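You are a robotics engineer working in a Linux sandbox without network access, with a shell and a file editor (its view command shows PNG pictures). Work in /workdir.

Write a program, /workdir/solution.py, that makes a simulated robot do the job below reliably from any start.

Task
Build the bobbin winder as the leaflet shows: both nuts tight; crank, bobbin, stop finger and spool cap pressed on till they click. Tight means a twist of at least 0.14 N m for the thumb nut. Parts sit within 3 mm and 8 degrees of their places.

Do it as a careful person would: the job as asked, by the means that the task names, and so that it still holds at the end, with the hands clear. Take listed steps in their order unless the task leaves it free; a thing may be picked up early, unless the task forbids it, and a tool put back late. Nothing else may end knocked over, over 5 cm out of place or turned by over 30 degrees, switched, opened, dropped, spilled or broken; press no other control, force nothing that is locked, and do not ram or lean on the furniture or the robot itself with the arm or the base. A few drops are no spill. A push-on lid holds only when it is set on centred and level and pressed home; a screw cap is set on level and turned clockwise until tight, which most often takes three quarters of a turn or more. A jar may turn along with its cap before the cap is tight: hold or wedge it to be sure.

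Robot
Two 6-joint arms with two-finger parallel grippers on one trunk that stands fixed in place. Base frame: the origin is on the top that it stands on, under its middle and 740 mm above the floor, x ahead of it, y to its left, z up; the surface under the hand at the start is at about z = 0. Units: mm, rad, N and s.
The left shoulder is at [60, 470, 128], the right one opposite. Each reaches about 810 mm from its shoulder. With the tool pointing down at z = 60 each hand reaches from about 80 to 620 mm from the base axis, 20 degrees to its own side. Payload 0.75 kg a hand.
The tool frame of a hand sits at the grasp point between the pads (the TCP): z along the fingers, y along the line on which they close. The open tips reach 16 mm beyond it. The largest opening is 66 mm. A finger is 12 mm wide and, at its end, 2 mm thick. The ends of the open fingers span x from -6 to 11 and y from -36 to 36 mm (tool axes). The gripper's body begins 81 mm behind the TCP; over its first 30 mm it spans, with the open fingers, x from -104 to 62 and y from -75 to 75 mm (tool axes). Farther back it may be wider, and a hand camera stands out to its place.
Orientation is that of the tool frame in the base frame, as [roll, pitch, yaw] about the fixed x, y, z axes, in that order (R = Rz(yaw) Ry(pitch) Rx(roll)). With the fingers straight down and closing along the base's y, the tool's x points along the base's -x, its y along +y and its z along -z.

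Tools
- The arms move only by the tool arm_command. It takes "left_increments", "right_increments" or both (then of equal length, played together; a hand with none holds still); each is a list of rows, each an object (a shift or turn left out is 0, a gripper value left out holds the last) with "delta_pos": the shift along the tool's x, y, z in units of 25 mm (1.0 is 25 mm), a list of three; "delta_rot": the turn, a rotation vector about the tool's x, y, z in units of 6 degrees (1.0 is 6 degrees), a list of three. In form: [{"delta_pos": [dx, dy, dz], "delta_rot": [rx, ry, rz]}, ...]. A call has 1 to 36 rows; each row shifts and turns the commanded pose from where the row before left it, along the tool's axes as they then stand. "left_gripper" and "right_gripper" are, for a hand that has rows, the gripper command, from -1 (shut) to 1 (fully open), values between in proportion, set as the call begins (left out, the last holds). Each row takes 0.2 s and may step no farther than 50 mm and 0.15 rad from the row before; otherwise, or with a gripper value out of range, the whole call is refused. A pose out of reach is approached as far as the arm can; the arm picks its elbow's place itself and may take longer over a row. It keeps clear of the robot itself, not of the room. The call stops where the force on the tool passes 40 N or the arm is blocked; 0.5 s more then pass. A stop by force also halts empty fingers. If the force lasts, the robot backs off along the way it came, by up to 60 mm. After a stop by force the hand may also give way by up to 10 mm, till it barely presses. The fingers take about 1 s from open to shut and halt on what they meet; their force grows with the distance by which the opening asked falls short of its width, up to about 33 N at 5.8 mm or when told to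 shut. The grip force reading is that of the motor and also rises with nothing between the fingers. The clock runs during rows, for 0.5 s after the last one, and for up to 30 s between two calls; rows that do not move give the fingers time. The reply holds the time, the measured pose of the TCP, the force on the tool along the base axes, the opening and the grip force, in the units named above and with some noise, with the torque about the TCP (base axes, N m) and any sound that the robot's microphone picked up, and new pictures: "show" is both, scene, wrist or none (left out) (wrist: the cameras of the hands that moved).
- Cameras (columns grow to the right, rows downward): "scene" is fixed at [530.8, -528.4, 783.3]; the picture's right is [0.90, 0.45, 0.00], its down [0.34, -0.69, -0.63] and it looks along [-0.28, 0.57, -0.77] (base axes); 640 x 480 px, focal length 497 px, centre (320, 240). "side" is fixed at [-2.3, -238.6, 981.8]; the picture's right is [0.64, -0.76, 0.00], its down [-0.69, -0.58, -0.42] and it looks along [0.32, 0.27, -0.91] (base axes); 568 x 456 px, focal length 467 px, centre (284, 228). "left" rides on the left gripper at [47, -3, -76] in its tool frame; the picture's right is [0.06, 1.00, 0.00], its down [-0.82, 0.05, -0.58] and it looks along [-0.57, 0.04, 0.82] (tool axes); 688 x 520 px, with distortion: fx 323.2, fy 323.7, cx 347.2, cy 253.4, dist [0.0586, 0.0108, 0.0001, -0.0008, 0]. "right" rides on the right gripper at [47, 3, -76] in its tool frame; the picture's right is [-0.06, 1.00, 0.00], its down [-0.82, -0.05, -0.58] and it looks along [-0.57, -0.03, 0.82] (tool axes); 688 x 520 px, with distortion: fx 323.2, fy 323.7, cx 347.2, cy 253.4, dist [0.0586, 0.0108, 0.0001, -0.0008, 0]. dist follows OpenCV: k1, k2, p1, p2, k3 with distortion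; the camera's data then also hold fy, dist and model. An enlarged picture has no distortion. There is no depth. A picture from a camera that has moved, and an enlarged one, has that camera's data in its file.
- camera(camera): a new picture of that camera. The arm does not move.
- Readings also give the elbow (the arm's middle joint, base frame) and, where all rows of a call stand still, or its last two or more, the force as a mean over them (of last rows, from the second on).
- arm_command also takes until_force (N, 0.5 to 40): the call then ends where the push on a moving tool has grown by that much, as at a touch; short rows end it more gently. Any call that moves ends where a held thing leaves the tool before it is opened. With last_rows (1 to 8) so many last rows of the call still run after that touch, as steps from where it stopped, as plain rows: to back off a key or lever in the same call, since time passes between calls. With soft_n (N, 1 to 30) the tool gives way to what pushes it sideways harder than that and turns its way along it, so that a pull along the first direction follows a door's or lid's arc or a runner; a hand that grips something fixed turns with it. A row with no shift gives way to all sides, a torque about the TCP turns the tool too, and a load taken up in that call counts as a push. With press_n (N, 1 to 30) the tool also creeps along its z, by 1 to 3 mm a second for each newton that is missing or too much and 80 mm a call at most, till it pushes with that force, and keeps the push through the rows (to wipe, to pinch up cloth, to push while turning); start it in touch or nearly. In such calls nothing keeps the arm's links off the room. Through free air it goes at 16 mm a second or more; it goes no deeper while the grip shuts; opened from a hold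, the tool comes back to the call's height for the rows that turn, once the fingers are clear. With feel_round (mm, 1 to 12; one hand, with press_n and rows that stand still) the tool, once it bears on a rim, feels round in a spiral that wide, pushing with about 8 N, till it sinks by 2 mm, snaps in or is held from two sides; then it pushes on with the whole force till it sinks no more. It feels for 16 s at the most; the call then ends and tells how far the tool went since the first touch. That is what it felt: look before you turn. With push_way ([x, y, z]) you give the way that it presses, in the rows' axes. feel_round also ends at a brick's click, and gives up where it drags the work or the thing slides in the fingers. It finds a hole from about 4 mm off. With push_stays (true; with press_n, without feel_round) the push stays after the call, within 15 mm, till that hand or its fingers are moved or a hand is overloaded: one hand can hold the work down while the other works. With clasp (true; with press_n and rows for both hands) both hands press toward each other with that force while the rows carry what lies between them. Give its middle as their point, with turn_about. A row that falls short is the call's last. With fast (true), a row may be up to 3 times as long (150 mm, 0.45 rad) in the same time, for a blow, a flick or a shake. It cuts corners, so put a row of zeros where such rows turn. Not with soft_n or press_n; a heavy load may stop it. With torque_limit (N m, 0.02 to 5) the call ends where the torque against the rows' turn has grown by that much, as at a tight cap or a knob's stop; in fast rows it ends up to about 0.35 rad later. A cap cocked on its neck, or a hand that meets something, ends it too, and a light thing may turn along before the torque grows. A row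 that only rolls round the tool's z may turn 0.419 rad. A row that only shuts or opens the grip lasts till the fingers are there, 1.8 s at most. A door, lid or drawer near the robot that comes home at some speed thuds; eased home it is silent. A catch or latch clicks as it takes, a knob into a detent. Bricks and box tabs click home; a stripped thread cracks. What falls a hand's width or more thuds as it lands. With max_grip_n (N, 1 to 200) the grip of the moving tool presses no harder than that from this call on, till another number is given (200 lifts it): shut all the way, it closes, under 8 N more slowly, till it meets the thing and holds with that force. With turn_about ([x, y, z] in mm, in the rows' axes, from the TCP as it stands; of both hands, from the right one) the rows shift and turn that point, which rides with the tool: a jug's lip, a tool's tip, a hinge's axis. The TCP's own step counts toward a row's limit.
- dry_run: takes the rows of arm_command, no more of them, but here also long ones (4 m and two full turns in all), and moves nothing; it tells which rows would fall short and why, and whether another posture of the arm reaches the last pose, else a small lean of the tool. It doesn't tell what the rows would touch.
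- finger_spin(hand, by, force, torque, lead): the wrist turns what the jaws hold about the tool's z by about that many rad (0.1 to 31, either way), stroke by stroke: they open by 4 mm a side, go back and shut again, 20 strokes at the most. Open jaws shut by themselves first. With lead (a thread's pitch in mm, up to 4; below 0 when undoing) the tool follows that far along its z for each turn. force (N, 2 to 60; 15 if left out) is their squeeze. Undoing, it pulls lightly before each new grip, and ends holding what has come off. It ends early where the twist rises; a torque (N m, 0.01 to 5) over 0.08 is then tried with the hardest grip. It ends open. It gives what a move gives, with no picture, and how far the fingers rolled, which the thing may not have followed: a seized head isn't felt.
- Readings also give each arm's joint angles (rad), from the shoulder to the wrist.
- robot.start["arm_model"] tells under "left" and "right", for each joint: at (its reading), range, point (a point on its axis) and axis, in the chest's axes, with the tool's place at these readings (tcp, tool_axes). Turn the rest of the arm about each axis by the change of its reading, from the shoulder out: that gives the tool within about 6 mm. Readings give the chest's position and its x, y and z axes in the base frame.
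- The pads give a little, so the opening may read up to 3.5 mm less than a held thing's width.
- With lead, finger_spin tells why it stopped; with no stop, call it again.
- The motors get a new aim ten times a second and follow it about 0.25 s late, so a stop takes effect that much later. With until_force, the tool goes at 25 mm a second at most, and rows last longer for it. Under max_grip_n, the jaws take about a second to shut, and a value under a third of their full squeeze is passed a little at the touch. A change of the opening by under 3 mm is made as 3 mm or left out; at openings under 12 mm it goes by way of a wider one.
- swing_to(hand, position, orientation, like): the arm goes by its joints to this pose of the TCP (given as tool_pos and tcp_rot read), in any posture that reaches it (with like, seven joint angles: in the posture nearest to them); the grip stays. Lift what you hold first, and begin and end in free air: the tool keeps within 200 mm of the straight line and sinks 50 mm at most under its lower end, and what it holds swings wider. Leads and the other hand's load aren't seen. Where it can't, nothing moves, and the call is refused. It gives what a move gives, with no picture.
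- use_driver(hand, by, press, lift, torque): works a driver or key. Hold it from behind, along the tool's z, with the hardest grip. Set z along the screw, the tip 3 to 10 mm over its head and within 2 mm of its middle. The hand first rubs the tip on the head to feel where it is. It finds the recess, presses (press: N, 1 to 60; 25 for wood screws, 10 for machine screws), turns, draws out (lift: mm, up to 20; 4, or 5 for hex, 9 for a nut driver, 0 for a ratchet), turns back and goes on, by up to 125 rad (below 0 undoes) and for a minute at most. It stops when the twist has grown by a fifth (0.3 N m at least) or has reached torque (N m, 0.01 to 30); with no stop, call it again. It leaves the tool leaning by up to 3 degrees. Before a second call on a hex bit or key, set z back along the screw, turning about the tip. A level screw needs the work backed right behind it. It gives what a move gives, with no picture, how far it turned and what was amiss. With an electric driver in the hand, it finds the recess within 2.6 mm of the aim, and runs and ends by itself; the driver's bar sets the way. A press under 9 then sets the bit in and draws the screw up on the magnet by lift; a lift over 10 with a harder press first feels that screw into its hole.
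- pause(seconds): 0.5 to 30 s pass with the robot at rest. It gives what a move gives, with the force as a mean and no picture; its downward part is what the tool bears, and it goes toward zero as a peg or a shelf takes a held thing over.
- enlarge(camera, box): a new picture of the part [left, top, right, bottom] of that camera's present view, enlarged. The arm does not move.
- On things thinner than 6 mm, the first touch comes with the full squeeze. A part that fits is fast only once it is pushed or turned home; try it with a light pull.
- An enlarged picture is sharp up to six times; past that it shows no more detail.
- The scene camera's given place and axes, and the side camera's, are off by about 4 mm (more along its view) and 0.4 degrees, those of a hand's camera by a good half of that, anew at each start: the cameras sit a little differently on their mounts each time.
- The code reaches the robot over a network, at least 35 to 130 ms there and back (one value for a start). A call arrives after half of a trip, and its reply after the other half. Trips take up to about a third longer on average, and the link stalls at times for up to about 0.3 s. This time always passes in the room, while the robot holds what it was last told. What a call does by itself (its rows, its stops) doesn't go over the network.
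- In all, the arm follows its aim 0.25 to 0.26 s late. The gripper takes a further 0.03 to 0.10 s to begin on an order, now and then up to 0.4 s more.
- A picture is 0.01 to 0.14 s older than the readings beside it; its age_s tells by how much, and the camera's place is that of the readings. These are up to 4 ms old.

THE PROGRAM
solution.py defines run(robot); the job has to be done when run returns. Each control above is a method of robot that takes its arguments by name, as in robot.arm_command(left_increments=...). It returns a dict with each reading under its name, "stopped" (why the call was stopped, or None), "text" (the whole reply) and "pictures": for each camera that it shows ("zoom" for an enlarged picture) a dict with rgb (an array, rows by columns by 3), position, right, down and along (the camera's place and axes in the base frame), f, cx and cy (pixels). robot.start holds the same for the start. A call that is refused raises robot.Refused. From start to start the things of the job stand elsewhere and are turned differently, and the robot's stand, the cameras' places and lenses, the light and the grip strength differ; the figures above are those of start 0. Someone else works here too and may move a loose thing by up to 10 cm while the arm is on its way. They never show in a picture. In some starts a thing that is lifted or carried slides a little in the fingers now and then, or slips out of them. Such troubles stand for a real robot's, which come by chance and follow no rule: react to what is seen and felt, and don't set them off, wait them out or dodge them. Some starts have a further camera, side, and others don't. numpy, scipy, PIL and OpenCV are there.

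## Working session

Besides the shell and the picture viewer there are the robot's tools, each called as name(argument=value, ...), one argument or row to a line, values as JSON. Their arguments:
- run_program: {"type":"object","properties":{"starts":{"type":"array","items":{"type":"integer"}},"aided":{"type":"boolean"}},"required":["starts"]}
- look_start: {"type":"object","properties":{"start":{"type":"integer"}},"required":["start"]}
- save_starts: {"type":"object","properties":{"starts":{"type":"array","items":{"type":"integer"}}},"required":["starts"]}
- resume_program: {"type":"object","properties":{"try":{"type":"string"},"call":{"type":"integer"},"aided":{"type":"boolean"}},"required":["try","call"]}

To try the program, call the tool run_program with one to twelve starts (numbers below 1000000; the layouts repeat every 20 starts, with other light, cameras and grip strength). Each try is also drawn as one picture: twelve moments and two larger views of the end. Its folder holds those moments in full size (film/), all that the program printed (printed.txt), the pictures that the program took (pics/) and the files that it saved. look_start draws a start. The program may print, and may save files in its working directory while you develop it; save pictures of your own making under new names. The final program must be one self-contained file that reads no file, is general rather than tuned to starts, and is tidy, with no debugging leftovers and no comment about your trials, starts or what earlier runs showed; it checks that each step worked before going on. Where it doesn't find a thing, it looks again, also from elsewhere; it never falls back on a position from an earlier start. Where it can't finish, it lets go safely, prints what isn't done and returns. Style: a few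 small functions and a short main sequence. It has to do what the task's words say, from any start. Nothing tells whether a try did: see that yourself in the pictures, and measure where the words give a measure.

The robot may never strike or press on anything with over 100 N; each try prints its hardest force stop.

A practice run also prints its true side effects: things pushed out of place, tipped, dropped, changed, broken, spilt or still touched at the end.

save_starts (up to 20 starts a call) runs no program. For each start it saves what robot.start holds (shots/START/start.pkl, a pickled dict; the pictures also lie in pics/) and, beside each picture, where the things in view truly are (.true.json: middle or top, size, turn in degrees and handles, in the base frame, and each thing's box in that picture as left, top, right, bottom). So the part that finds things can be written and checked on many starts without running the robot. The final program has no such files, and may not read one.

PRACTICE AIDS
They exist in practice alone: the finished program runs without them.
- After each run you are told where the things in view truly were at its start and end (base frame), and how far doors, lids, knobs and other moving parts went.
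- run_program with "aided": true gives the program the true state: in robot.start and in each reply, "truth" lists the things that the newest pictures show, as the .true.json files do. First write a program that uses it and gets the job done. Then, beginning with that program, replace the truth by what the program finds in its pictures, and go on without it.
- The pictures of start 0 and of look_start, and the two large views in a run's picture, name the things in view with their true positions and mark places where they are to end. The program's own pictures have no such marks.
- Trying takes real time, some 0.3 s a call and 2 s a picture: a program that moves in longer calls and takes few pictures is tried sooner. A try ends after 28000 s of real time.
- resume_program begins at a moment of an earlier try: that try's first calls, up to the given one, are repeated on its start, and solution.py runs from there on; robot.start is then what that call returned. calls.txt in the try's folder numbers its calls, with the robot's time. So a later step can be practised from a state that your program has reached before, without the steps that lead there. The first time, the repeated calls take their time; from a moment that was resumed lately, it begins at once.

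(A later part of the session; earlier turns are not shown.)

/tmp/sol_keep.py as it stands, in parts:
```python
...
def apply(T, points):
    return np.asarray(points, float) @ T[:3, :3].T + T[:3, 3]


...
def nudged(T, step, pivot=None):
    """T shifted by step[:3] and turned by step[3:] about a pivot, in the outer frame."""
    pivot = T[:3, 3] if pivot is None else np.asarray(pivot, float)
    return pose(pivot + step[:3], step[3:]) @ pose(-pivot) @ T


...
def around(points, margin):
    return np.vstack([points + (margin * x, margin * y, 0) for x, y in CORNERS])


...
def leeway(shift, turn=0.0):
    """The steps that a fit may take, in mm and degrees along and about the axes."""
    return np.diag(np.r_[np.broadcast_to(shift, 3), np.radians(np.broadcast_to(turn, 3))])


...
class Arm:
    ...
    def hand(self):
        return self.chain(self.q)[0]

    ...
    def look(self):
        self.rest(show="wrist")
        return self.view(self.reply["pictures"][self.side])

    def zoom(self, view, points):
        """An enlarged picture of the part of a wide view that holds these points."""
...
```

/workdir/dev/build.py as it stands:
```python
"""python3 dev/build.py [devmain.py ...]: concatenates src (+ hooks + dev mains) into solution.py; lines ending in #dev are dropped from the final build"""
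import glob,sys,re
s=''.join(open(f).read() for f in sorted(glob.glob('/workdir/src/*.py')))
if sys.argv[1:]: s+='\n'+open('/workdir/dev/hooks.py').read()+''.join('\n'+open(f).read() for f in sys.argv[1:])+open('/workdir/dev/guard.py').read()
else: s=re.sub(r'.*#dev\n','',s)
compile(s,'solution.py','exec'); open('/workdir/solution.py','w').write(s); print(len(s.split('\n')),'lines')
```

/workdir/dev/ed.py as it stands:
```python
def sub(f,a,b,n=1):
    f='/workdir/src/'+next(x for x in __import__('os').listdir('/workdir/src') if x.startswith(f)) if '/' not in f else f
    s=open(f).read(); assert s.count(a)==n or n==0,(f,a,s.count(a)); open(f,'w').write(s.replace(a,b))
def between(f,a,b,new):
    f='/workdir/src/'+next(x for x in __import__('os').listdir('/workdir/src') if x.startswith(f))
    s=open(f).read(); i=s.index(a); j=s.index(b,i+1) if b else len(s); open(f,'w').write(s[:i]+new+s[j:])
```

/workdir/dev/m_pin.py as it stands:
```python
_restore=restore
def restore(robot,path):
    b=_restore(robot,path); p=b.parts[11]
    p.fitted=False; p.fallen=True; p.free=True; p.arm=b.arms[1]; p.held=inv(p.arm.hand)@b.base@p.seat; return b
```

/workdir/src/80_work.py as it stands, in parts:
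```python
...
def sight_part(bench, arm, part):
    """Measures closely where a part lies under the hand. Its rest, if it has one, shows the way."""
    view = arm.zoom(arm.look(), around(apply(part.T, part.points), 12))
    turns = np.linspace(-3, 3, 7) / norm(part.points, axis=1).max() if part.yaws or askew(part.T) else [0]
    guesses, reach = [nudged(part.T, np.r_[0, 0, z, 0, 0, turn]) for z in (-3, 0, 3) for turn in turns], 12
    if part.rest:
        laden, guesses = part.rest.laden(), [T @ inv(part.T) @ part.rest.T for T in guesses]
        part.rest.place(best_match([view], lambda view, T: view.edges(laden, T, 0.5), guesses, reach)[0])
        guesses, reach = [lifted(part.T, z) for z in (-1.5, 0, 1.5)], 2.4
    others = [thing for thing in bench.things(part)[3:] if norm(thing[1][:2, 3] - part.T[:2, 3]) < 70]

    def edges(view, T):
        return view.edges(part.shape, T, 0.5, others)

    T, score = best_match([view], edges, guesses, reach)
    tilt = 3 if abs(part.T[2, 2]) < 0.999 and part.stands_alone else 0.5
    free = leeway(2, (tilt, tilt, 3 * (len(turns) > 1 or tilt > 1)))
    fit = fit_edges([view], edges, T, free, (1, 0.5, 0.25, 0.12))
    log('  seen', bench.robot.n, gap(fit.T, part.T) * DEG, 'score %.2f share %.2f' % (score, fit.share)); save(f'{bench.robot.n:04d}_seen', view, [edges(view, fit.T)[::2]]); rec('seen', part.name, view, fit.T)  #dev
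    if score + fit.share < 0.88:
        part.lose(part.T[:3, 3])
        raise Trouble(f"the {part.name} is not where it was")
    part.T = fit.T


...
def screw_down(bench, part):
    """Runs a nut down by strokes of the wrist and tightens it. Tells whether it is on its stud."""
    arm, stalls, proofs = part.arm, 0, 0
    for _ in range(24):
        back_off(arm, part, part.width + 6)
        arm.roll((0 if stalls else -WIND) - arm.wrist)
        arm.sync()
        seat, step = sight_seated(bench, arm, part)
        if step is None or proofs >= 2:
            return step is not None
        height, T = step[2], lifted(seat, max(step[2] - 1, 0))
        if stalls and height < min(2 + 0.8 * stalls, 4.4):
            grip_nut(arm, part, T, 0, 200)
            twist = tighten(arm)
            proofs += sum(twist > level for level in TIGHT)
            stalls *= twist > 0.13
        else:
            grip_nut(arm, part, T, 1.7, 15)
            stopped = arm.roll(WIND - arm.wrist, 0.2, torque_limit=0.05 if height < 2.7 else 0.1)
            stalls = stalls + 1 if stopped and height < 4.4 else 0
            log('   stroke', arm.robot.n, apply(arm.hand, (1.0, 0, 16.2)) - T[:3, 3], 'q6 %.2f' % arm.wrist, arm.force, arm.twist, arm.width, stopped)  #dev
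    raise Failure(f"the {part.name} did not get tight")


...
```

```bash
cd /workdir && cat src/70_plan.py src/75_find.py
```

```text
# ------------------------------------------------------------------ choosing arm, grasp and goal

# The grasp is the hand's pose in the part's frame. The goal is the part's pose: in the base's
# frame if it is the seat, else at a free place on the table.
Plan = namedtuple("Plan", "arm grasp goal seated")
# A hold pinches the part at a point where it is that wide. A cramped one opens the fingers less,
# goes less deep and may brush the neighbours.
Hold = namedtuple("Hold", "point width yaws cramped", defaults=[False])
SHIFTS = [(PLATE, [(x, 0, 0) for x in (-35, 35, -65, 65)]), (PIN, [(0, 0, z) for z in (-22, 18, -44)]),
          (GUIDE, [(0, 0, -18)])]
ALL_WAYS = np.arange(24) * np.pi / 12
RAISING = -0.75, 0.75  # the leans with which a part can be both taken lying and put upright


def opening(width, cramped=False):
    return width + (6 if cramped else 11)


def holds(part):
    """The ways in which the fingers can pinch a part as it now lies, the best first."""
    yaws = part.yaws or ALL_WAYS
    if askew(part.T) and (part.lying or not part.yaws):
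        yaws = np.add(ALONG, np.arctan2(part.T[2, 1], part.T[2, 0]))
    usual = [Hold((0, 0, part.pinch), part.width, yaws)]
    if part.lying and not askew(part.T) and not part.yaws:
        radius, z = max(part.shape[0].profile, key=lambda point: point[0])
        usual = [Hold((0, 0, z + 1.5), 2 * radius, yaws)]
    if part.shape is STOP:
        usual = [*usual, Hold((8.35, 0, part.pinch), 30.7, ACROSS)][part.lying:]
    if part.shape is CRANK and part.lying:
        usual = [Hold((33.1, 0, 19), 14.2, ACROSS)]
    shifts = [(0, 0, 0), *next((shifts for shape, shifts in SHIFTS if shape is part.shape), [])]
    return usual + [hold._replace(point=np.add(hold.point, shift), cramped=True) for hold in usual for shift in shifts]


def grasps(part, leans):
    """Grasps that lean so far from the part's axis, none deeper than what it lies on allows."""
    found, floor = [], 0 if part.rest else part.lowest(part.T)
    depth = 1.5 if part.hold.cramped else 3 if part.lying else 5
    for grasp in (hand_at(part.hold.point, yaw, lean) for lean in leans for yaw in part.hold.yaws):
        hand = part.T @ grasp
        space = (apply(hand, FINGER[:2])[:, 2].min() - floor - 0.3) / max(-hand[2, 2], 0.3)
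        found.append(grasp @ pose((1.0 * (part.shape is NUT), 0, min(depth, space))))
    return found


def cheapest(options):
    """The pair of cost and option with the least cost; the option is None if none is possible."""
    cost, option = min(options, key=lambda pair: pair[0], default=(np.inf, None))
    return cost, option if cost < np.inf else None


class Room:
    """Tells how easily an arm can have its hand at a pose on a part. After setbacks it judges
    with some caprice, so that other ways get their turn."""

    def __init__(self, bench, part):
        self.reliefs = [Relief(bench.things(part), margin) for margin in (0, 4, 10)]
        self.points = hand_cloud(opening(part.hold.width, part.hold.cramped))
        self.overlap = 8 if part.hold.cramped else 2
        self.caprice, self.dice = min(0.6 * part.setbacks, 2.4), np.random.default_rng(part.setbacks)

    def cost(self, arm, T, rise=45):
        depths = [relief.depth(apply(T, self.points)) - self.overlap for relief in self.reliefs]
        q = arm.posture(T) if depths[0] < 0 else None
        above = None if q is None else arm.posture(lifted(T, rise))
        if above is None:
            return np.inf
        strain = np.maximum([0.8 - q[2], 0.5 - above[2], -0.4 - q[1]], 0) @ (3, 15, 3)
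        crowding = 3 * (depths[1] > 0) + 0.7 * (depths[2] > 0)
        return 0.1 * abs(q[5]) + abs(q[3]) + strain + crowding + self.caprice * self.dice.random()

    def takes(self, arm, T, grasps):
        """The costs and grasps with which the arm can take a part at T, the easiest first."""
        options = sorted(((self.cost(arm, T @ grasp), grasp) for grasp in grasps), key=lambda pair: pair[0])
        return ((cost, grasp) for cost, grasp in options if cost < np.inf and arm.admits(T @ grasp))

    def take(self, arm, T, grasps):
        return next(self.takes(arm, T, grasps), (np.inf, None))

    def put(self, arm, grasp, goals, rise=45):
        return cheapest((self.cost(arm, goal @ grasp, rise), goal) for goal in goals)


def direct_plan(bench, part, room):
    """The best way to take a part straight to its seat, and its cost."""
    best = np.inf, None
    yaws = ALONG if part.shape is GUIDE else [0] if part.yaws else ALL_WAYS
    seats = [bench.base @ part.seat @ upright(0, 0, 0, yaw) for yaw in yaws]
    for lean in RAISING if part.lying else [0] if part.shape is NUT else [0, -0.15, 0.15, -0.3, 0.3]:
        for arm in bench.arms if best[0] > 8 * abs(lean) + 0.5 else []:
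            for cost, grasp in islice(room.takes(arm, part.T, grasps(part, [lean])), 2 if part.yaws else 1):
                more, goal = room.put(arm, grasp, seats, part.lead + 30)
                if goal is not None:
                    plan = Plan(arm, grasp, inv(bench.base) @ goal, True)
                    best = cheapest([best, (cost + more + 8 * abs(lean), plan)])
    return best


def free_places(bench, part, arm):
    """Clear places on the table in easy reach of an arm; first those that suit the arm nearest
    to the part's seat as well."""
    seat = (bench.base @ part.seat)[:3, 3]
    nearest = min((other.shoulder for other in bench.arms), key=lambda point: norm(point - seat))
    relief = Relief(bench.things(part), min(norm(part.points[:, :2], axis=1).max(), 45) + 20)

    def handy(place, shoulder):
        return 260 < norm((place - shoulder)[:2]) < 550

    def detour(place):
        return norm(place - part.T[:3, 3]) + norm(place - seat) + 0.7 * norm(place - nearest)

    places = [np.array([x, y, 0.0]) for x in range(60, 440, 20) for y in range(-400, 401, 20)]
    places = [place for place in places if relief.depth(place[None]) <= 0 and handy(place, arm.shoulder)]
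    return sorted(places, key=lambda place: (not handy(place, nearest), detour(place)))


def standing_plan(bench, part, arm, grasp, room, limit, attitude=np.eye(4), then=None):
    """A way, cheaper than the limit, to put the part on a free place in this attitude, and if
    asked so that one of these grasps can take it then."""
    for place in free_places(bench, part, arm)[:180:3]:
        goals = [pose(place, yaw * UP) @ part.grounded(attitude) for yaw in ALL_WAYS[::2]]
        goals = [goal for goal in goals if room.reliefs[2].depth(apply(goal, part.points)) < 1]
        if then:
            goals = [goal for goal in goals if room.take(arm, goal, then)[0] < 0.4 * limit]
        cost, goal = room.put(arm, grasp, goals)
        if cost < limit:
            return Plan(arm, grasp, goal, False)
    return None


def raising(part):
    """The leans with which a part that lies on its side can be taken for standing it up."""
    return np.multiply(RAISING, max((tilt_of(part.T) - 0.82) / RAISING[1], 1))


def next_stage(part, grasp):
    """The attitude in which a grasp leaves the part, and the grasps that it is then ready for.
    A part that cannot be brought quite upright is let go tilted, and rights itself."""
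    lean = np.pi - tilt_of(grasp)
    if not part.lying or askew(part.T) and lean < raising(part)[1] + 0.01:
        start, turn = np.eye(4), max(lean - RAISING[1], 0)
    elif askew(part.T):
        return part.T, grasps(part, raising(part))
    else:
        start, turn = part.T, np.pi - tilt_of(list(attitudes(part))[1].attitude)
    ways = [start @ pose(turn=side * turn * grasp[:3, 1]) for side in (1, -1)]
    return min(ways, key=lambda T: (T @ grasp)[2, 2]), None


def staged_plan(bench, part, room):
    """A way to stand the part on a better place, to lay it down ready for raising, or to turn it
    from its head onto its side."""
    if not part.lying:
        groups = [{-lean, lean} for lean in (0, 0.08, 0.15, 0.3, 0.45, 0.6, 0.75)]
    elif askew(part.T):
        groups = [raising(part)] * part.stands_alone + [(-1.57, 1.57), (-1.25, 1.25, -1.9, 1.9)]
    else:
        groups = [np.add(RAISING, np.pi)]
    for limit, leans, arm in product((2.5, 6), groups, bench.arms):
        cost, grasp = room.take(arm, part.T, grasps(part, leans))
        plan = cost < limit and standing_plan(bench, part, arm, grasp, room, limit, *next_stage(part, grasp))
        if plan:
            return plan
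    return None


def choose_plan(bench, part):
    """Straight to the seat where that is easy, else by way of a free place."""
    depth = bench.ground(part).depth(apply(part.T, part.points))
    if not part.rest and abs(depth) < 6:
        part.T = lifted(part.T, depth)
    for rank, hold in enumerate(holds(part)):
        part.hold = hold
        room = Room(bench, part)
        indirect = rank or part.lying and part.stands_alone
        cost, plan = (np.inf, None) if indirect else direct_plan(bench, part, room)
        if plan is None or cost > 4 and not (part.rest or part.lying or part.moves):
            plan = staged_plan(bench, part, room) or plan
        if plan:
            return plan
    raise Trouble(f"the {part.name} is out of reach")

# ------------------------------------------------------------------ finding the parts

Suspect = namedtuple("Suspect", "thing shape attitude handicap")
TABLE_TOP = [block(0, 0, 900, 900, -1, 0)]
TABLE = np.stack(np.meshgrid(np.arange(-70, 580, CELL), np.arange(-600, 600, CELL), 0.0), -1)[:, :, 0]
# Fingertips, yaw and lean of the left hand for views that cover its half of the table.
SURVEY = [((300, 510, 220), 0), ((260, 210, 260), 0.8), ((100, 110, 260), 0), ((260, 110, 260), 1.57),
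          ((260, 160, 260), 0)]
# The roll and pitch with which fallen parts come to rest, and a handicap for each: a leaning fit
# is freer than the others, while undersides and shiny flanks show their edges less.
SIDE, HEAD, LEANING = (0, 1.57, 0), (3.14, 0, 0), (0, 0.42, 0.08)
FALLEN = [(CRANK, [(1.54, 0.08, 0), (-1.54, 0.08, 0)]), (STOP, [(1.57, 0.17, 0), (-1.57, 0.17, 0)]),
          (PLATE, [(0.42, 0, 0.08), (-0.42, 0, 0.08)]), (SPINDLE, [SIDE, (0, 1.77, 0)]),
          (NUT, [SIDE, (3.14, 0, -0.15), LEANING]), (BOBBIN, [(0, 1.57, -0.1), LEANING]),
          (HUB, [(0, 1.9, 0), HEAD, LEANING]), (CAP, [(0, 2.15, 0), HEAD, LEANING]),
          (WHEEL, [(0, 2.13, 0), LEANING]), (TYRE, [SIDE, LEANING]),
          *((shape, [SIDE]) for shape in (GUIDE, PIN, SPOOL))]


def attitudes(part):
    """The part in each way that it may rest. Untouched parts but for the crank stand upright."""
    ways = [(0, 0, 0)]
    if part.touched or part.shape is CRANK:
        ways += next((ways for shape, ways in FALLEN if shape is part.shape), [LEANING])
    for *turn, handicap in ways:
        T = pose(turn=Rotation.from_euler("xy", turn).as_matrix())
        yield Suspect(part, part.shape, part.grounded(T), handicap)


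def suspects(bench):
    """All that is still to be found."""
    found = [Suspect(rest, rest.laden(), np.eye(4), 0) for rest in bench.rests if rest.T is None]
    lost = {id(part.shape): part for part in bench.parts[::-1]
            if part.T is None and not part.rest and not part.fitted}
    return found + [suspect for part in lost.values() for suspect in attitudes(part)]


def boards(bench):
    """What the missing things may lie on, as pairs of shape and pose."""
    fallen = any(suspect.thing.touched for suspect in suspects(bench))
    raised = [(shape, T) for shape, T in bench.things() if fallen and shape in (BASE, PLATE, PIN_REST)]
    return [(TABLE_TOP, np.eye(4))] + raised


def hidden_floor(view, things, level):
    """The cells of a level floor that these things hide from the camera, with a margin."""
    mask = np.zeros(TABLE.shape[:2], np.uint8)
    for shape, T in things:
        for solid in shape:
            sight = apply(T, cloud([solid], 12)) - view.eye
            flat = view.eye[:2] + sight[:, :2] * (view.eye[2] - level) / np.maximum(-sight[:, 2:], 40)
            cells = ((flat - TABLE[0, 0, :2]) / CELL).round().astype(np.int32)
            cv2.fillConvexPoly(mask, cv2.convexHull(cells), 1)
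    return cv2.dilate(mask, np.ones((7, 7))) > 0


def patches(bench, view, board, at):
    """The outlines of what the picture shows on a board besides the known things."""
    radius, level = np.add(board[0].profile[-1], (0, at[2, 3]))
    floor = TABLE + level * UP
    things = [(shape[1:] if shape is board else shape, T) for shape, T in bench.things()]
    shade = cv2.GaussianBlur(np.log(view.rgb + 25), (0, 0), 1.2)
    slope = np.hypot(cv2.Sobel(shade, -1, 1, 0), cv2.Sobel(shade, -1, 0, 1)).max(2) / 8
    near = norm(floor - view.eye, axis=2) < min(1.6 * view.eye[2], 500)
    near &= (np.abs(apply(inv(at), floor))[..., :2] - radius + 4.5 < (board[0].hx, board[0].hy)).all(2)
    busy = (view.sample(slope, view.pixels(floor)) > 0.03) & view.sees(floor) & near
    busy = (busy & ~hidden_floor(view, things, level)).astype(np.uint8)
    busy = cv2.morphologyEx(busy, cv2.MORPH_CLOSE, np.ones((3, 3)))
    outlines = cv2.findContours(busy, cv2.RETR_EXTERNAL, cv2.CHAIN_APPROX_NONE)[0]
    outlines = [floor[line[:, 0, 1], line[:, 0, 0]].astype(np.float32) for line in outlines]
    outlines = [line for line in outlines if min(cv2.minAreaRect(line[:, :2].copy())[1]) > 9]
    return sorted(outlines, key=len, reverse=True)


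def paints(view):
    """The paint that each pixel shows."""
    r, g, b = np.moveaxis(np.log(tints(view) + 0.03), -1, 0)
    return np.select([r - g > 0.4, b - r > 0.4, g - b > 0.2, g < -1.1, g > 0.1],
                     [RED, BLUE, YELLOW, DARK, PLAIN | YELLOW], PLAIN)


def silhouette(view, shape, T):
    mask = np.zeros(view.blind.shape, np.uint8)
    for solid in shape:
        for span in zip(solid.profile, solid.profile[1:]):
            pixels = view.pixels(apply(T, cloud([solid._replace(profile=span)], 4)))
            cv2.fillConvexPoly(mask, cv2.convexHull(pixels.round().astype(np.int32)), 1)
    return mask


def blemish(view, painted, suspect, T):
    """How much speaks against a suspect at T: strange paint on it, its paint round it on the
    table, or that the picture does not show it whole. On the base it mirrors strange paint."""
    inside, points = silhouette(view, suspect.shape, T), apply(T, cloud(suspect.shape))
    rim = cv2.dilate(inside, np.ones((7, 7))) > cv2.dilate(inside, np.ones((3, 3)))
    own, raised = suspect.thing.paints, points[:, 2].min() > 6
    strange = ((painted & own == 0) & (inside > 0)).sum() / max(inside.sum(), 1)
    spilt = ((painted & own > 0) & (painted & PLAIN == 0) & rim).sum() / max(rim.sum(), 1)
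    hidden = 1 - view.sees(points).mean()
    allowed = 0.4 if raised else 0.02 if own & PLAIN else 0.2
    return 2 * max(strange - allowed, 0) + max(spilt - 0.1, 0) * (not raised) + 2 * max(hidden - 0.05, 0)


def lodged(view, ground, part, T):
    """T, brought along the line of sight till the part is clear of the ground."""
    sight = view.eye - middle_of(part.shape, T)
    poses = (pose(rise * sight / sight[2]) @ T for rise in range(0, 25, 2))
    return next((T for T in poses if ground.depth(apply(T, part.points)) < 1), T)


def match(view, patch, suspect, ground):
    """The suspect's likeliest pose in a patch, and how well its edges match there."""
    attitude = lifted(suspect.attitude, patch[0, 2])
    points = apply(attitude, cloud(suspect.shape))
    middle, radius = cv2.minEnclosingCircle(points[:, :2].astype(np.float32))
    centre, extent = cv2.minEnclosingCircle(patch[:, :2].copy())
    if not (0.3 if suspect.thing.touched else 0.55) * radius < extent < radius + 70:
        return attitude, 0
    centre = view.on_level(view.pixels(np.r_[centre, patch[0, 2]]), points[:, 2].mean())[0]
    reach = abs(extent - radius) + 8
    turns = any(solid.hx for solid in suspect.shape) or askew(attitude)
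    step = max(reach / (12 if turns else 25), radius / 30, 1)
    yaws = np.linspace(0, 2 * np.pi, int(2.5 * radius / step) if turns else 1, False)
    start = pose((-middle[0], -middle[1], 0)) @ attitude

    def edges(view, T):
        return view.edges(suspect.shape, T, max(radius / 25, 0.7))

    T = best_match([view], edges, [upright(*centre[:2], 0, yaw) @ start for yaw in yaws], reach, step)[0]
    leaning = 0.2 < tilt_of(T) < 0.8
    if suspect.thing.touched and not leaning:
        T = lodged(view, ground, suspect.thing, T)
    pivot, found = apply(T @ inv(start), (0, 0, patch[0, 2])), []
    propped = leaning or suspect.shape is PLATE
    free = leeway(3, 6) if propped else leeway((3, 3, 1.5), (0.5, 0.5, 5 * turns))
    for turn in [0, np.pi] if radius > 60 else [0]:
        guess = best_match([view], edges, [nudged(T, np.r_[0, 0, 0, 0, 0, turn], pivot)], step, step / 2)[0]
        fit = fit_edges([view], edges, guess, free, (step, step / 2, 0.5, 0.3), pivot)
        found.append(best_match([view], edges, [fit.T], 0, 0.5))
    return max(found, key=lambda pair: pair[1])


def identify(bench, wide, painted, view, patch, least):
    """Tells which missing thing a patch shows, if any, and notes its place."""
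    taken, ground, best = Relief(bench.things(), 0), bench.ground(), (least, None, None)
    for suspect in suspects(bench):
        T, score = match(view, patch, suspect, ground)
        middle = middle_of(suspect.shape, T)
        score -= suspect.handicap + 0.1 * missed(suspect.thing, middle)
        if score > best[0] and taken.depth(middle[None]) < 0:
            log('    suspect', suspect.thing.name, '%.2f %.2f' % (score, blemish(wide, painted, suspect, T)), middle, tilt_of(T)) if VERBOSE else 0  #dev
            score -= blemish(wide, painted, suspect, T)
            best = max(best, (score, suspect.thing, T), key=lambda found: found[0])
    if best[1]:
        best[1].place(best[2])
        log('  found', best[1].name, '%.2f' % best[0], best[2][:3, 3], 'tilt %.0f' % (tilt_of(best[2]) * 57.3))  #dev


def search(bench, arm, least):
    """Looks for the missing things among what the hand's camera shows."""
    wide, tried = arm.look(), []
    rec('survey', arm.side, wide, bench.base)  #dev
    painted = paints(wide)
    while suspects(bench) and len(tried) < 20:
        fresh = [patch for board in boards(bench) for patch in patches(bench, wide, *board)
                 if all(norm(patch.mean(0) - place) > 6 for place in tried)]
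        if not fresh:
            return
        tried.append(fresh[0].mean(0))
        view = arm.zoom(wide, around(fresh[0], 12))
        rec('patch', arm.side, view, None, patch=fresh[0])  #dev
        identify(bench, wide, painted, view, fresh[0], least)


def make_way(bench, arm):
    """Gets the other arm out of this one's way, and this one's fingers clear of things."""
    for other in bench.arms:
        if other is not arm and not other.parked:
            park(other, bench.things())
    points = apply(arm.hand, np.vstack([hand_cloud(width) for width in (0, 22, 44, 66)]))
    depth = Relief(bench.things(), 4).depth(points)
    if depth > -4:
        arm.rise(depth + 8, 10)
    arm.sync()


def look_from(bench, arm, poses, least):
    """Searches from one pose after the other for as long as something is missing. A thing is
    taken as found where it matches at least so well."""
    things = bench.things() + UNKNOWN
    relief, points = Relief(things, 12), hand_cloud(66)
    for T in poses:
        if suspects(bench) and arm.posture(T) is not None and relief.depth(apply(T, points)) < -10:
            make_way(bench, arm)
            if arm.width < 60:
                arm.grip(66)
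            travel(arm, T, things)
            search(bench, arm, least)


def survey(bench):
    """Searches the whole table, if need be again from other sides and less strictly."""
    for turn, least in ((0, 0.5), (0.6, 0.41), (-0.6, 0.35)):
        for arm in bench.arms:
            poses = [hand_at((x, y * arm.sign, z - 80 * abs(turn)), (yaw + turn) * arm.sign, 0.5)
                     for (x, y, z), yaw in SURVEY]
            look_from(bench, arm, poses, least)


def look_round(bench, spot):
    """Searches round a spot on the table from several sides."""
    arm = min(bench.arms, key=lambda arm: norm(arm.shoulder - spot))
    ways = [[arm.viewpoint(spot, 270, yaw * arm.sign, lean) for lean in (0.4, 0.1, -0.2, -0.5, 0.7)]
            for yaw in (0, -1.57, 1.57, -0.8, 0.8, -2.4)]
    ways = [[T for T in way if arm.posture(T) is not None][:1] for way in ways]
    look_from(bench, arm, sum(ways, [])[:4], 0.43)


def look_afresh(bench, spot):
    """Searches round a spot, not trusting the places of the things there: a fall may shift them."""
    loose = bench.rests + [part for part in bench.parts if not (part.rest or part.fitted)]
    near = {thing: thing.T for thing in loose if thing.T is not None and norm(thing.T[:3, 3] - spot) < 150}
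    for thing in near:
        thing.place(None)
    look_round(bench, spot)
    for thing, T in near.items():
        thing.place(T if thing.T is None else thing.T)


def find(bench, part):
    """Makes sure that the part's place is known: searches where it was last, then all over."""
    if part.T is not None and not part.rest and missed(part, middle_of(part.shape, part.T)) > 1:
        part.lose(part.T[:3, 3])
    for look in look_round, look_afresh:
        if part.T is None and part.last is not None:
            look(bench, part.last * (1, 1, 0))
    if part.T is None:
        survey(bench)
    if part.T is None and part.rest:
        part.rest = None
        find(bench, part)
    if part.T is None:
        raise Failure(f"the {part.name} was not found")
```

```bash
cd /workdir && export OMP_NUM_THREADS=1 && python3 dev/build.py dev/m_pin.py && tail -8 solution.py && grep -n "resume.txt" solution.py && ls -la runs/053_start106/cp_* && grep -n "CP\|PLAN" runs/053_start106/log.txt | head -20; sed -n 1055,1065p runs/053_start106/calls.txt
```

```text
2083 lines
    b=_restore(robot,path); p=b.parts[11]
    p.fitted=False; p.fallen=True; p.free=True; p.arm=b.arms[1]; p.held=inv(p.arm.hand)@b.base@p.seat; return b

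_run=run
def run(robot):
    try: _run(robot)
    except Exception:
        import traceback; log('CRASH',traceback.format_exc())
2070:    path=open('/workdir/dev/resume.txt').read().strip()
-rw-r--r-- 1 agent agent 75417 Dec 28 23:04 runs/053_start106/cp_11.pkl
-rw-r--r-- 1 agent agent 75992 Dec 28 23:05 runs/053_start106/cp_12.pkl
-rw-r--r-- 1 agent agent 76348 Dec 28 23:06 runs/053_start106/cp_13.pkl
3:PLAN spool pin left 1002 [180.   140.     2.77] yaw 291 171 lean 90
8:PLAN spool pin left 1027 seated yaw 171 330 lean 43
18:PLAN felt pad left 1061 seated yaw 303 270 lean -0
29:PLAN thread spool left 1091 seated yaw 270 285 lean -0
40:PLAN spool cap left 1136 seated yaw 315 285 lean -0
1055 1719.9 s arm_command
1056 1720.7 s arm_command
1057 1723.4 s arm_command
1058 1724.2 s swing_to
1059 1725.0 s arm_command
1060 1725.2 s enlarge
1061 1726.6 s enlarge
1062 1728.8 s swing_to
1063 1730.1 s arm_command
1064 1732.6 s arm_command
1065 1733.4 s arm_command
```

resume_program(
  try="053_start106",
  call=1061,
)

```text
start 106: the program ran to its end; ended at 2174 s after 279 calls; force stops 0; side effects: none; picture: runs/055_start106/film.png
truly, at the start (base frame, mm): drive wheel middle [200.0, -366.0, 24.0], turned 61.0 degrees; idler hub middle [251.0, 251.0, 7.0], turned -20.0 degrees; rubber tyre middle [206.0, 186.0, 5.0], turned 107.0 degrees; spindle middle [397.0, 26.0, 23.0], turned -168.0 degrees; bridge plate middle [291.0, -60.0, 16.0], turned -76.0 degrees; spool pin middle [304.0, 76.0, 49.0], turned -86.0 degrees; felt pad middle [296.0, 180.0, 20.0], turned -86.0 degrees; thread spool middle [85.0, 149.0, 26.0], turned -137.0 degrees; thread guide middle [300.0, 128.0, 32.0], turned -86.0 degrees; thumb nut middle [385.0, -180.0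, 7.0], turned -36.0 degrees; thumb nut middle [259.0, -215.0, 7.0], turned 132.0 degrees; crank middle [348.0, -355.0, 8.0], turned -112.0 degrees; bobbin middle [304.0, 237.0, 6.0], turned 50.0 degrees; stop finger middle [254.0, -297.0, 6.0], turned -87.0 degrees; spool cap middle [373.0, 104.0, 6.0], turned -149.0 degrees; pin rest middle [300.0, 128.0, 13.0], turned -86.0 degrees
truly, at the end (base frame, mm): drive wheel middle [153.0, -77.0, 42.0], turned 106.0 degrees; rubber tyre middle [151.0, -34.0, 26.0], turned 83.0 degrees; bridge plate middle [151.0, -51.0, 38.0], turned -89.0 degrees; spool pin middle [182.0, 63.0, 57.0], turned 157.0 degrees; felt pad middle [296.0, 180.0, 20.0], turned -86.0 degrees; thread spool middle [85.0, 149.0, 26.0], turned -137.0 degrees; thread guide middle [196.0, 31.0, 40.0], turned -89.0 degrees; thumb nut middle [150.0, 20.0, 48.0], turned -32.0 degrees; thumb nut middle [153.0, -122.0, 48.0], turned 132.0 degrees; crank middle [152.0, -93.0, 73.0], turned -90.0 degrees; bobbin middle [151.0, -8.0, 56.0], turned 22.0 degrees; stop finger middle [179.0, -8.0, 56.0], turned -86.0 degrees; spool cap middle [373.0, 104.0, 6.0], turned -149.0 degrees; thread cone middle [550.0, 475.0, 57.0], turned -20.0 degrees; pin rest middle [300.0, 128.0, 13.0], turned -86.0 degrees; thread cone middle [575.0, 550.0, 57.0], turned -90.0 degrees
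spool pin: the fingers did not get to the spool pin
spool pin: the fingers did not get to the spool pin
spool pin: the fingers did not get to the spool pin
spool pin: the fingers did not get to the spool pin
spool pin: the fingers did not get to the spool pin
spool pin: the fingers did not get to the spool pin
spool pin: the spool pin is not where it was
Stopped: the spool pin could not be fitted
Not fitted: spool pin, felt pad, thread spool, spool cap
```

```bash
cd /workdir && cat runs/055_start106/log.txt | cut -c1-220; ls runs/055_start106 | head -80
```

```text
START 23:39:39
  base 1066 [ 0.07 -0.35 -0.91 -0.31  0.03  0.01] share 0.80
  inspect 1067 [-0.03 -0.08  1.68  0.21  0.18  0.  ] score 0.72 share 0.89
PLAN spool pin right 1069 [260.   -60.     2.97] yaw 76 286 lean 137
  seen 1076 [ 0.59  0.52 -0.42  0.24 -0.26 -0.  ] score 0.78 share 0.89
  grasp [-1.96 -0.51 -1.89 -0.6   0.37  0.23] width 4.2
  held 1088 [-0.15 -0.07  0.2   0.78 -0.06  0.02] tilt 89.8 share 0.88 0.64 pinch [ 0.4  -0.08 14.18]
  set down [ 1.6   0.45  3.11  0.15 -0.48 -0.21] [-3.3 -7.5 12.8]
PLAN spool pin right 1096 [340.     0.     2.97] yaw 106 286 lean 90
  seen 1101 [-1.02  1.36 -1.9   0.21  0.06 -1.48] score 0.80 share 0.79
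  grasp [ 1.63  0.78  1.02  0.25 -0.46  0.28] width 4.5
  held 1114 [ 1.16 -0.14 -1.32  0.06  0.87  0.01] tilt 90.7 share 0.78 0.74 pinch [ 4.23 -0.16 14.87]
  set down [-0.02 -0.57 -0.6   0.02 -0.16  0.04] [-3.4 -4.9  7.7]
PLAN spool pin right 1123 seated yaw 106 345 lean 43
  seen 1128 [ 1.46 17.62 -6.39 -0.01 -0.    0.51] score 0.75 share 0.70
TROUBLE 1136 the fingers did not get to the spool pin (array([358.85, -34.13,   6.51]), 17.6)
PLAN spool pin right 1139 [ 220.   -180.      2.97] yaw 287 17 lean 90
  seen 1144 [  5.5  -13.46  -4.26  -0.14  -0.04  -0.69] score 0.76 share 0.57
TROUBLE 1149 the fingers did not get to the spool pin (array([363.3 , -46.5 ,   1.48]), 12.5)
  found spool pin 0.58 [371.1  -75.48   4.46] tilt 90
   dry 1160 every row is in reach
PLAN spool pin right 1160 [ 160.   -180.      2.97] yaw 107 347 lean 90
  seen 1167 [ 3.82 -0.82 -4.23 -0.04 -0.01  1.91] score 0.80 share 0.59
  grasp [ 1.45  0.96  5.17  0.75 -0.22 -0.48] width 4.5
  held 1177 [  3.48   0.11  11.45  -0.42 -13.39   0.06] tilt 76.7 share 0.69 0.76 pinch [ 8.18 -0.01 17.57]
  set down [-0.33  1.06 -0.61 -0.01  0.35  0.12] [-3.5 -3.9 12.4]
PLAN spool pin right 1190 seated yaw 167 315 lean 43
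  seen 1195 [-0.8   0.76 -4.06  0.06  0.27 -0.1 ] score 0.76 share 0.78
TROUBLE 1200 the fingers did not get to the spool pin (array([ 216.96, -188.39,    6.09]), 17.0)
PLAN spool pin right 1203 seated yaw 167 345 lean 43
  seen 1208 [ 3.5  -0.98 -4.03  0.04  0.19  0.03] score 0.77 share 0.78
TROUBLE 1214 the fingers did not get to the spool pin (array([ 219.49, -189.72,    6.22]), 17.0)
  found spool pin 0.47 [ 246.23 -198.94    2.13] tilt 90
   dry 1234 every row is in reach
   dry 1235 every row is in reach
   dry 1236 every row is in reach
   dry 1237 every row is in reach
PLAN spool pin right 1237 [ 180.   -220.      2.77] yaw 347 167 lean 90
  seen 1242 [ 1.04  0.47 -0.17  0.12  0.48 -0.15] score 0.71 share 0.71
  grasp [ 0.39 -0.23  0.78  0.22 -0.16 -0.22] width 4.8
  held 1253 [ 0.94 -0.22 -0.97 -0.05 -2.01  0.01] tilt 91.7 share 0.83 0.78 pinch [ 4.07 -0.21 15.54]
  set down [ 0.27  0.96 -1.11 -0.08 -0.26 -0.18] [-4.5 -5.9 15.2]
PLAN spool pin right 1262 seated yaw 167 240 lean 43
  seen 1267 [-8.09  2.02 -8.21  0.12  0.52 -0.26] score 0.73 share 0.80
TROUBLE 1272 the fingers did not get to the spool pin (array([ 230.67, -226.91,    6.33]), 17.0)
   dry 1276 every row is in reach
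   dry 1277 every row is in reach
   dry 1278 every row is in reach
PLAN spool pin right 1278 [ 180.   -200.      3.49] yaw 347 17 lean 90
  seen 1283 [ 9.23 -2.88 -5.14 -0.01 -0.05 -0.3 ] score 0.78 share 0.72
TROUBLE 1288 the fingers did not get to the spool pin (array([ 238.25, -227.41,    1.29]), 12.2)
  found spool pin 0.63 [ 225.3  -126.38   15.06] tilt 1
PLAN spool pin right 1297 seated yaw 180 120 lean -0
  seen 1302 [-10.36  -4.76  -0.88  -0.     0.2   -0.  ] score 0.13 share 0.24
TROUBLE 1302 the spool pin is not where it was (array([ 225.32, -125.2 ,  107.01]), 16.6)
  found spool pin 0.47 [ 262.06 -235.62    2.08] tilt 90
PLAN spool pin right 1310 seated yaw 348 300 lean 43
  seen 1315 [-0.41 -0.13  1.54 -0.02 -0.12  0.13] score 0.81 share 0.85
  grasp [ 0.14  1.09  0.88  0.61  0.23 -0.1 ] width 4.8
  held 1326 [-0.25 -0.72  0.17  0.83 -0.    0.07] tilt 0.6 share 0.89 0.87 pinch [ 2.91 -0.1  18.55]
  base 1327 [ 0.66  0.06 -0.66 -0.1  -0.33  0.01] share 0.65
   engage True 1332 [-0.82 -0.49 -3.57 -0.11 -0.22  0.3 ] F [-3.9 -6.3  1. ] w 4.8
   down lead 14.0 1333 [ -0.43  -0.43 -12.75   0.07   0.29  -0.05] F [-0.2 -1.8  6. ] w 4.8
FAILED 1335 the spool pin could not be fitted
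END 2174.2
1066_base.jpg
1067_insp.jpg
1076_seen.jpg
1088_held.jpg
1101_seen.jpg
1114_held.jpg
1128_seen.jpg
1144_seen.jpg
1167_seen.jpg
1177_held.jpg
1195_seen.jpg
1208_seen.jpg
1242_seen.jpg
1253_held.jpg
1267_seen.jpg
1283_seen.jpg
1302_seen.jpg
1315_seen.jpg
1326_held.jpg
1327_base.jpg
calls.txt
film
film.png
log.txt
pics
printed.txt
rec.pkl
solution.py
trace.txt
```

View /workdir/runs/055_start106/film.png

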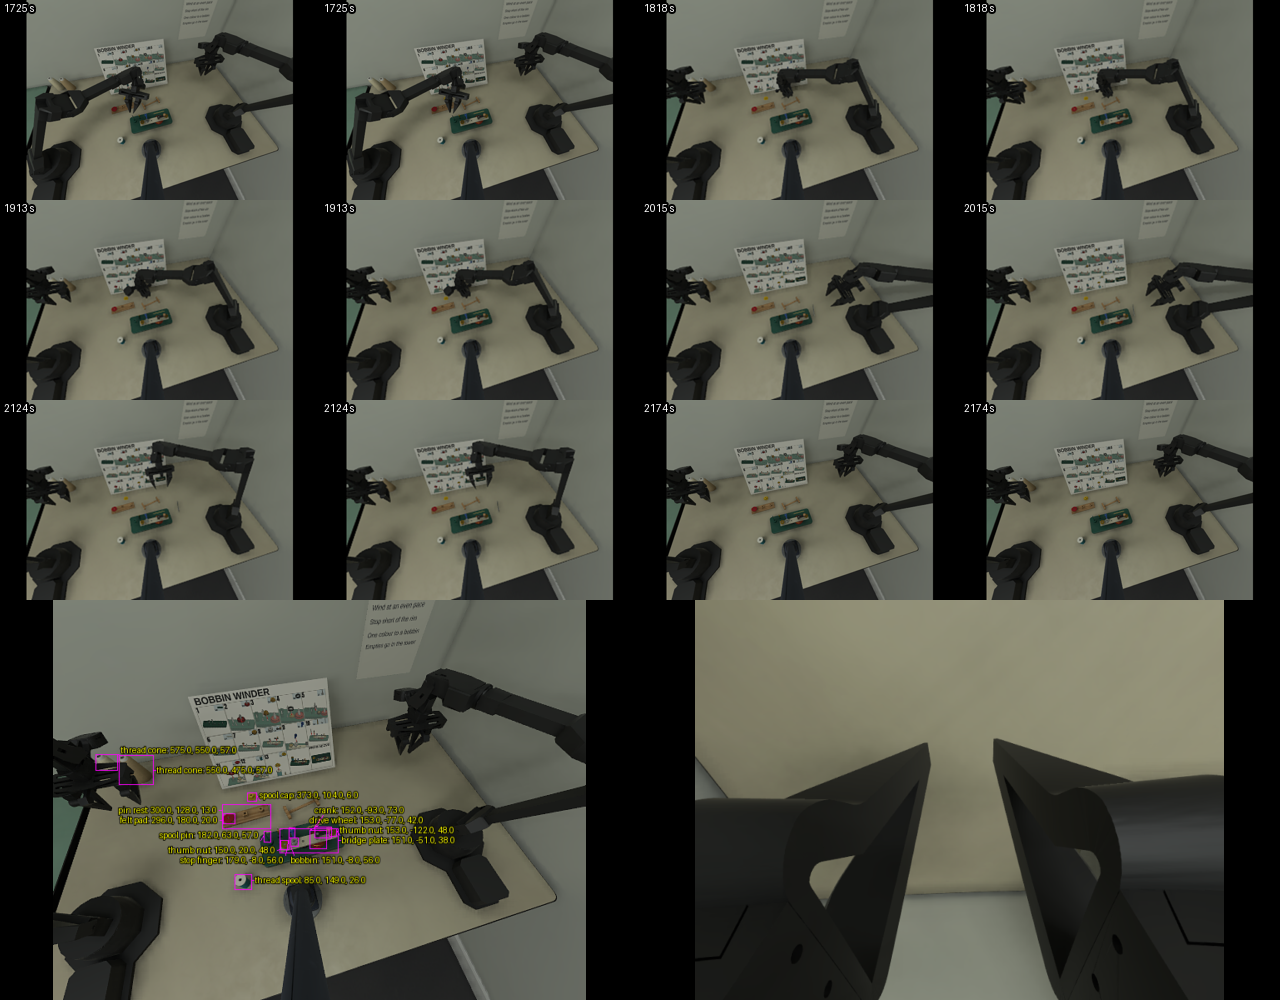

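```bash
cd /workdir && python3 - <<'E'
import cv2,numpy as np
ims=[cv2.resize(cv2.imread(f'runs/055_start106/{n}_seen.jpg'),(520,393)) for n in (1101,1128,1144,1195,1267,1315)]
cv2.imwrite('/tmp/m.png',np.vstack([np.hstack(ims[:3]),np.hstack(ims[3:])]))
E
cat dev/t_held.py | head -40; sed -n '/^def rec/,/^def /p' solution.py
```

```text
exec(open('dev/lib.py').read())
P={p.name:p for p in kit()}
files=sorted(_g.glob('runs/0[3-5]*/rec.pkl'))[int(sys.argv[1])::2]
out=[]
for f in files:
    for i,(tag,name,view,old,k) in enumerate(recs(f)):
        if tag!='held' or 'guess' not in k: continue
        part=P[name]; hand=k['hand']; T=k['guess']; axes=hand[:3,:3]; pinch=apply(hand,TIP-(0,0,5))
        edges=lambda view,T:view.edges(part.shape,T,0.4)
        free=np.kron(np.eye(2),axes)@leeway((1,0.5,0.7),1.5 if part.yaws else (0.5,1.5,0))
        swings=[nudged(T,np.r_[y*axes[:,1],turn*axes[:,1]],pinch) for y in (0,) for turn in np.linspace(-0.64,0.64,17)]
        kept,slid=(fit_edges([view],edges,g,free,(1,0.5,0.25,0.12),pinch) for g in (T,best_match([view],edges,swings,7,0.6,axes.T[::2])[0]))
        H=inv(hand)
        out.append((f,i,name,H@old,H@T,H@kept.T,H@slid.T,kept.share,kept.count,slid.share,slid.count))
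pickle.dump(out,open(f'/tmp/held{sys.argv[1]}.pkl','wb'))
def reconcile(arms, sights, base):
    """Sets the arms' errors so that all sights agree on one base, and gives its pose."""
    def placed(p):
        for arm, errors in zip(arms, p[3:].reshape(2, -1) * LIKELY_ERRORS):
            arm.offsets = errors[:6]
            arm.root = nudged(np.eye(4), np.r_[errors[6:], 0], arm.shoulder)
        return upright(p[0], p[1], 0, p[2])

    def misses(p):
        T = placed(p)
        return np.concatenate([p[3:]] + [weight @ gap(arm.chain(read + arm.offsets)[0] @ arm.mount, T @ seen)
                                         for arm, read, seen, weight in sights])

    start = np.r_[base[:2, 3], yaw_of(base), np.zeros(2 * len(LIKELY_ERRORS))]
    return placed(least_squares(misses, start, x_scale="jac", loss="soft_l1", f_scale=2).x)


def sight_of(arm, view, fit):
def rec(tag,name,view,T,**k):
    d=dict(view.__dict__); d['rgb']=cv2.imencode('.png',np.clip(d['rgb']*.8,0,255).astype(np.uint8))[1]; d['blind']=np.packbits(d['blind']); d['grains']={}
    pickle.dump((tag,name,d,T,k),open('rec.pkl','ab'))
def truth_pose(t):
```

View /tmp/m.png

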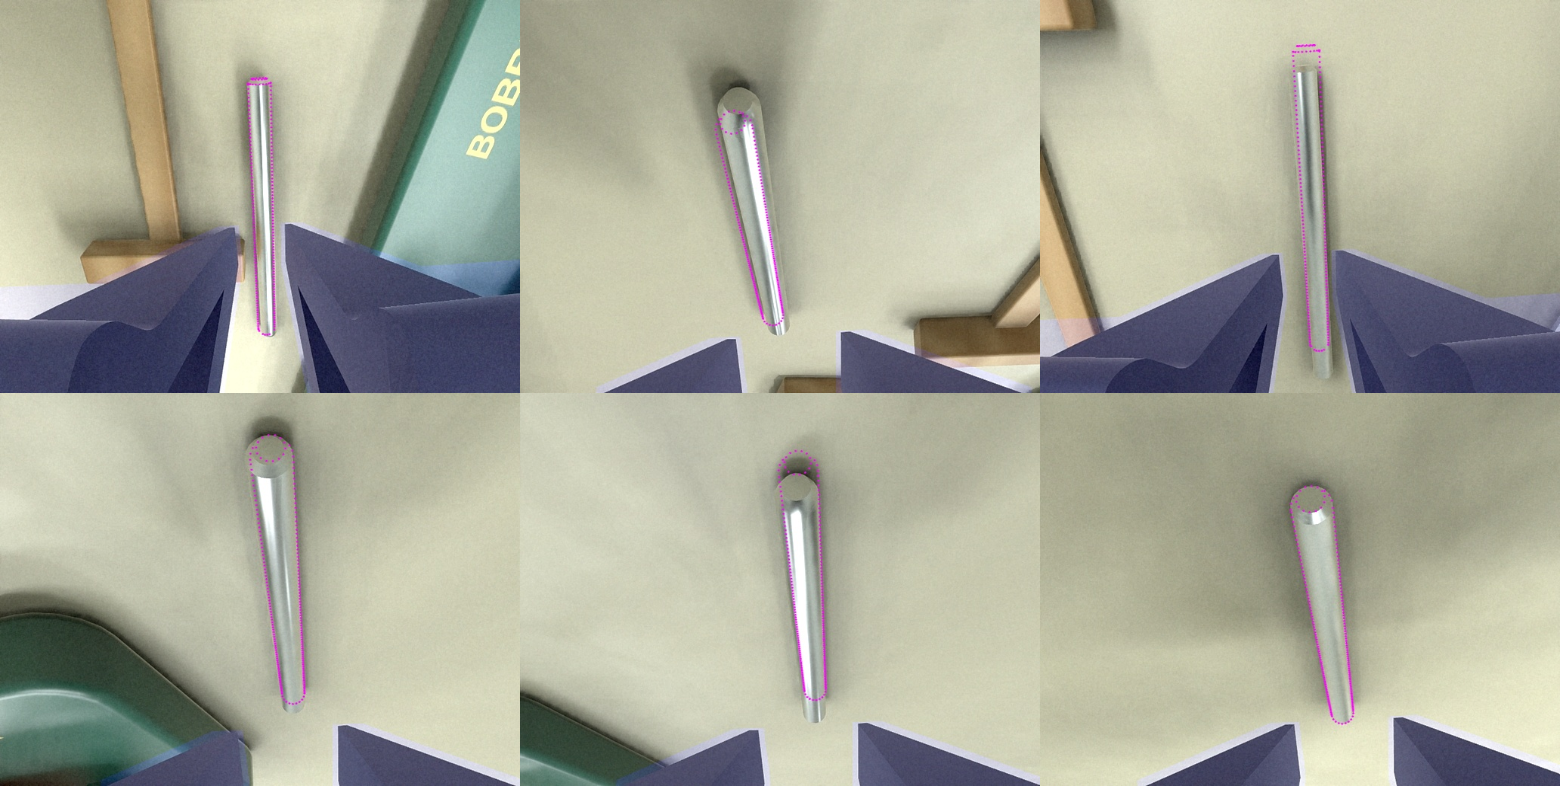

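```bash
cd /workdir && export OMP_NUM_THREADS=1 && python3 - <<'E'
exec(open('dev/ed.py').read())
sub('80','''    """Measures closely where a part lies under the hand. Its rest, if it has one, shows the way."""
    view = arm.zoom(arm.look(), around(apply(part.T, part.points), 12))
''','''    """Measures closely where a part lies under the hand. Its rest, if it has one, shows the way.
    A thin, shiny part that lies on its side does not show its height."""
    view = arm.zoom(arm.look(), around(apply(part.T, part.points), 12))
    give = 0.1 if part.lying and not part.stands_alone else 1
''')
sub('80','''    guesses, reach = [nudged(part.T, np.r_[0, 0, z, 0, 0, turn]) for z in (-3, 0, 3) for turn in turns], 12
''','''    guesses = [nudged(part.T, np.r_[0, 0, z * give, 0, 0, turn]) for z in (-3, 0, 3) for turn in turns]
    reach = 12
''')
sub('80','''    free = leeway(2, (tilt, tilt, 3 * (len(turns) > 1 or tilt > 1)))
''','''    free = leeway((2, 2, 2 * give), (tilt, tilt, 3 * (len(turns) > 1 or tilt > 1)))
''')
sub('80','''    for _ in range(24):
        try:
            if part.arm is None:''','''    for _ in range(32):
        try:
            if part.arm is None:''')
E
python3 dev/build.py dev/m_pin.py
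```

```text
2086 lines
```

resume_program(
  try="053_start106",
  call=1061,
)

```text
start 106: the program ran to its end; ended at 2171 s after 291 calls; force stops 0; side effects: none; picture: runs/056_start106/film.png
truly, at the start (base frame, mm): drive wheel middle [200.0, -366.0, 24.0], turned 61.0 degrees; idler hub middle [251.0, 251.0, 7.0], turned -20.0 degrees; rubber tyre middle [206.0, 186.0, 5.0], turned 107.0 degrees; spindle middle [397.0, 26.0, 23.0], turned -168.0 degrees; bridge plate middle [291.0, -60.0, 16.0], turned -76.0 degrees; spool pin middle [304.0, 76.0, 49.0], turned -86.0 degrees; felt pad middle [296.0, 180.0, 20.0], turned -86.0 degrees; thread spool middle [85.0, 149.0, 26.0], turned -137.0 degrees; thread guide middle [300.0, 128.0, 32.0], turned -86.0 degrees; thumb nut middle [385.0, -180.0, 7.0], turned -36.0 degrees; thumb nut middle [259.0, -215.0, 7.0], turned 132.0 degrees; crank middle [348.0, -355.0, 8.0], turned -112.0 degrees; bobbin middle [304.0, 237.0, 6.0], turned 50.0 degrees; stop finger middle [254.0, -297.0, 6.0], turned -87.0 degrees; spool cap middle [373.0, 104.0, 6.0], turned -149.0 degrees; pin rest middle [300.0, 128.0, 13.0], turned -86.0 degrees
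truly, at the end (base frame, mm): drive wheel middle [152.0, -77.0, 42.0], turned 106.0 degrees; rubber tyre middle [151.0, -34.0, 26.0], turned 83.0 degrees; bridge plate middle [151.0, -51.0, 38.0], turned -89.0 degrees; spool pin middle [182.0, 63.0, 57.0], turned 93.0 degrees; felt pad middle [182.0, 63.0, 32.0], turned 48.0 degrees; thread spool middle [182.0, 63.0, 60.0], turned -120.0 degrees; thread guide middle [196.0, 31.0, 40.0], turned -89.0 degrees; thumb nut middle [150.0, 20.0, 48.0], turned -31.0 degrees; thumb nut middle [153.0, -122.0, 48.0], turned 132.0 degrees; crank middle [152.0, -93.0, 73.0], turned -90.0 degrees; bobbin middle [151.0, -8.0, 56.0], turned 22.0 degrees; stop finger middle [179.0, -8.0, 56.0], turned -86.0 degrees; spool cap middle [182.0, 63.0, 93.0], turned -180.0 degrees; thread cone middle [550.0, 475.0, 57.0], turned -20.0 degrees; pin rest middle [299.0, 128.0, 13.0], turned -86.0 degrees; thread cone middle [575.0, 550.0, 57.0], turned -90.0 degrees
spool pin: the base is not where it was
spool pin: the spool pin is not where it was
The bobbin winder is built.
```

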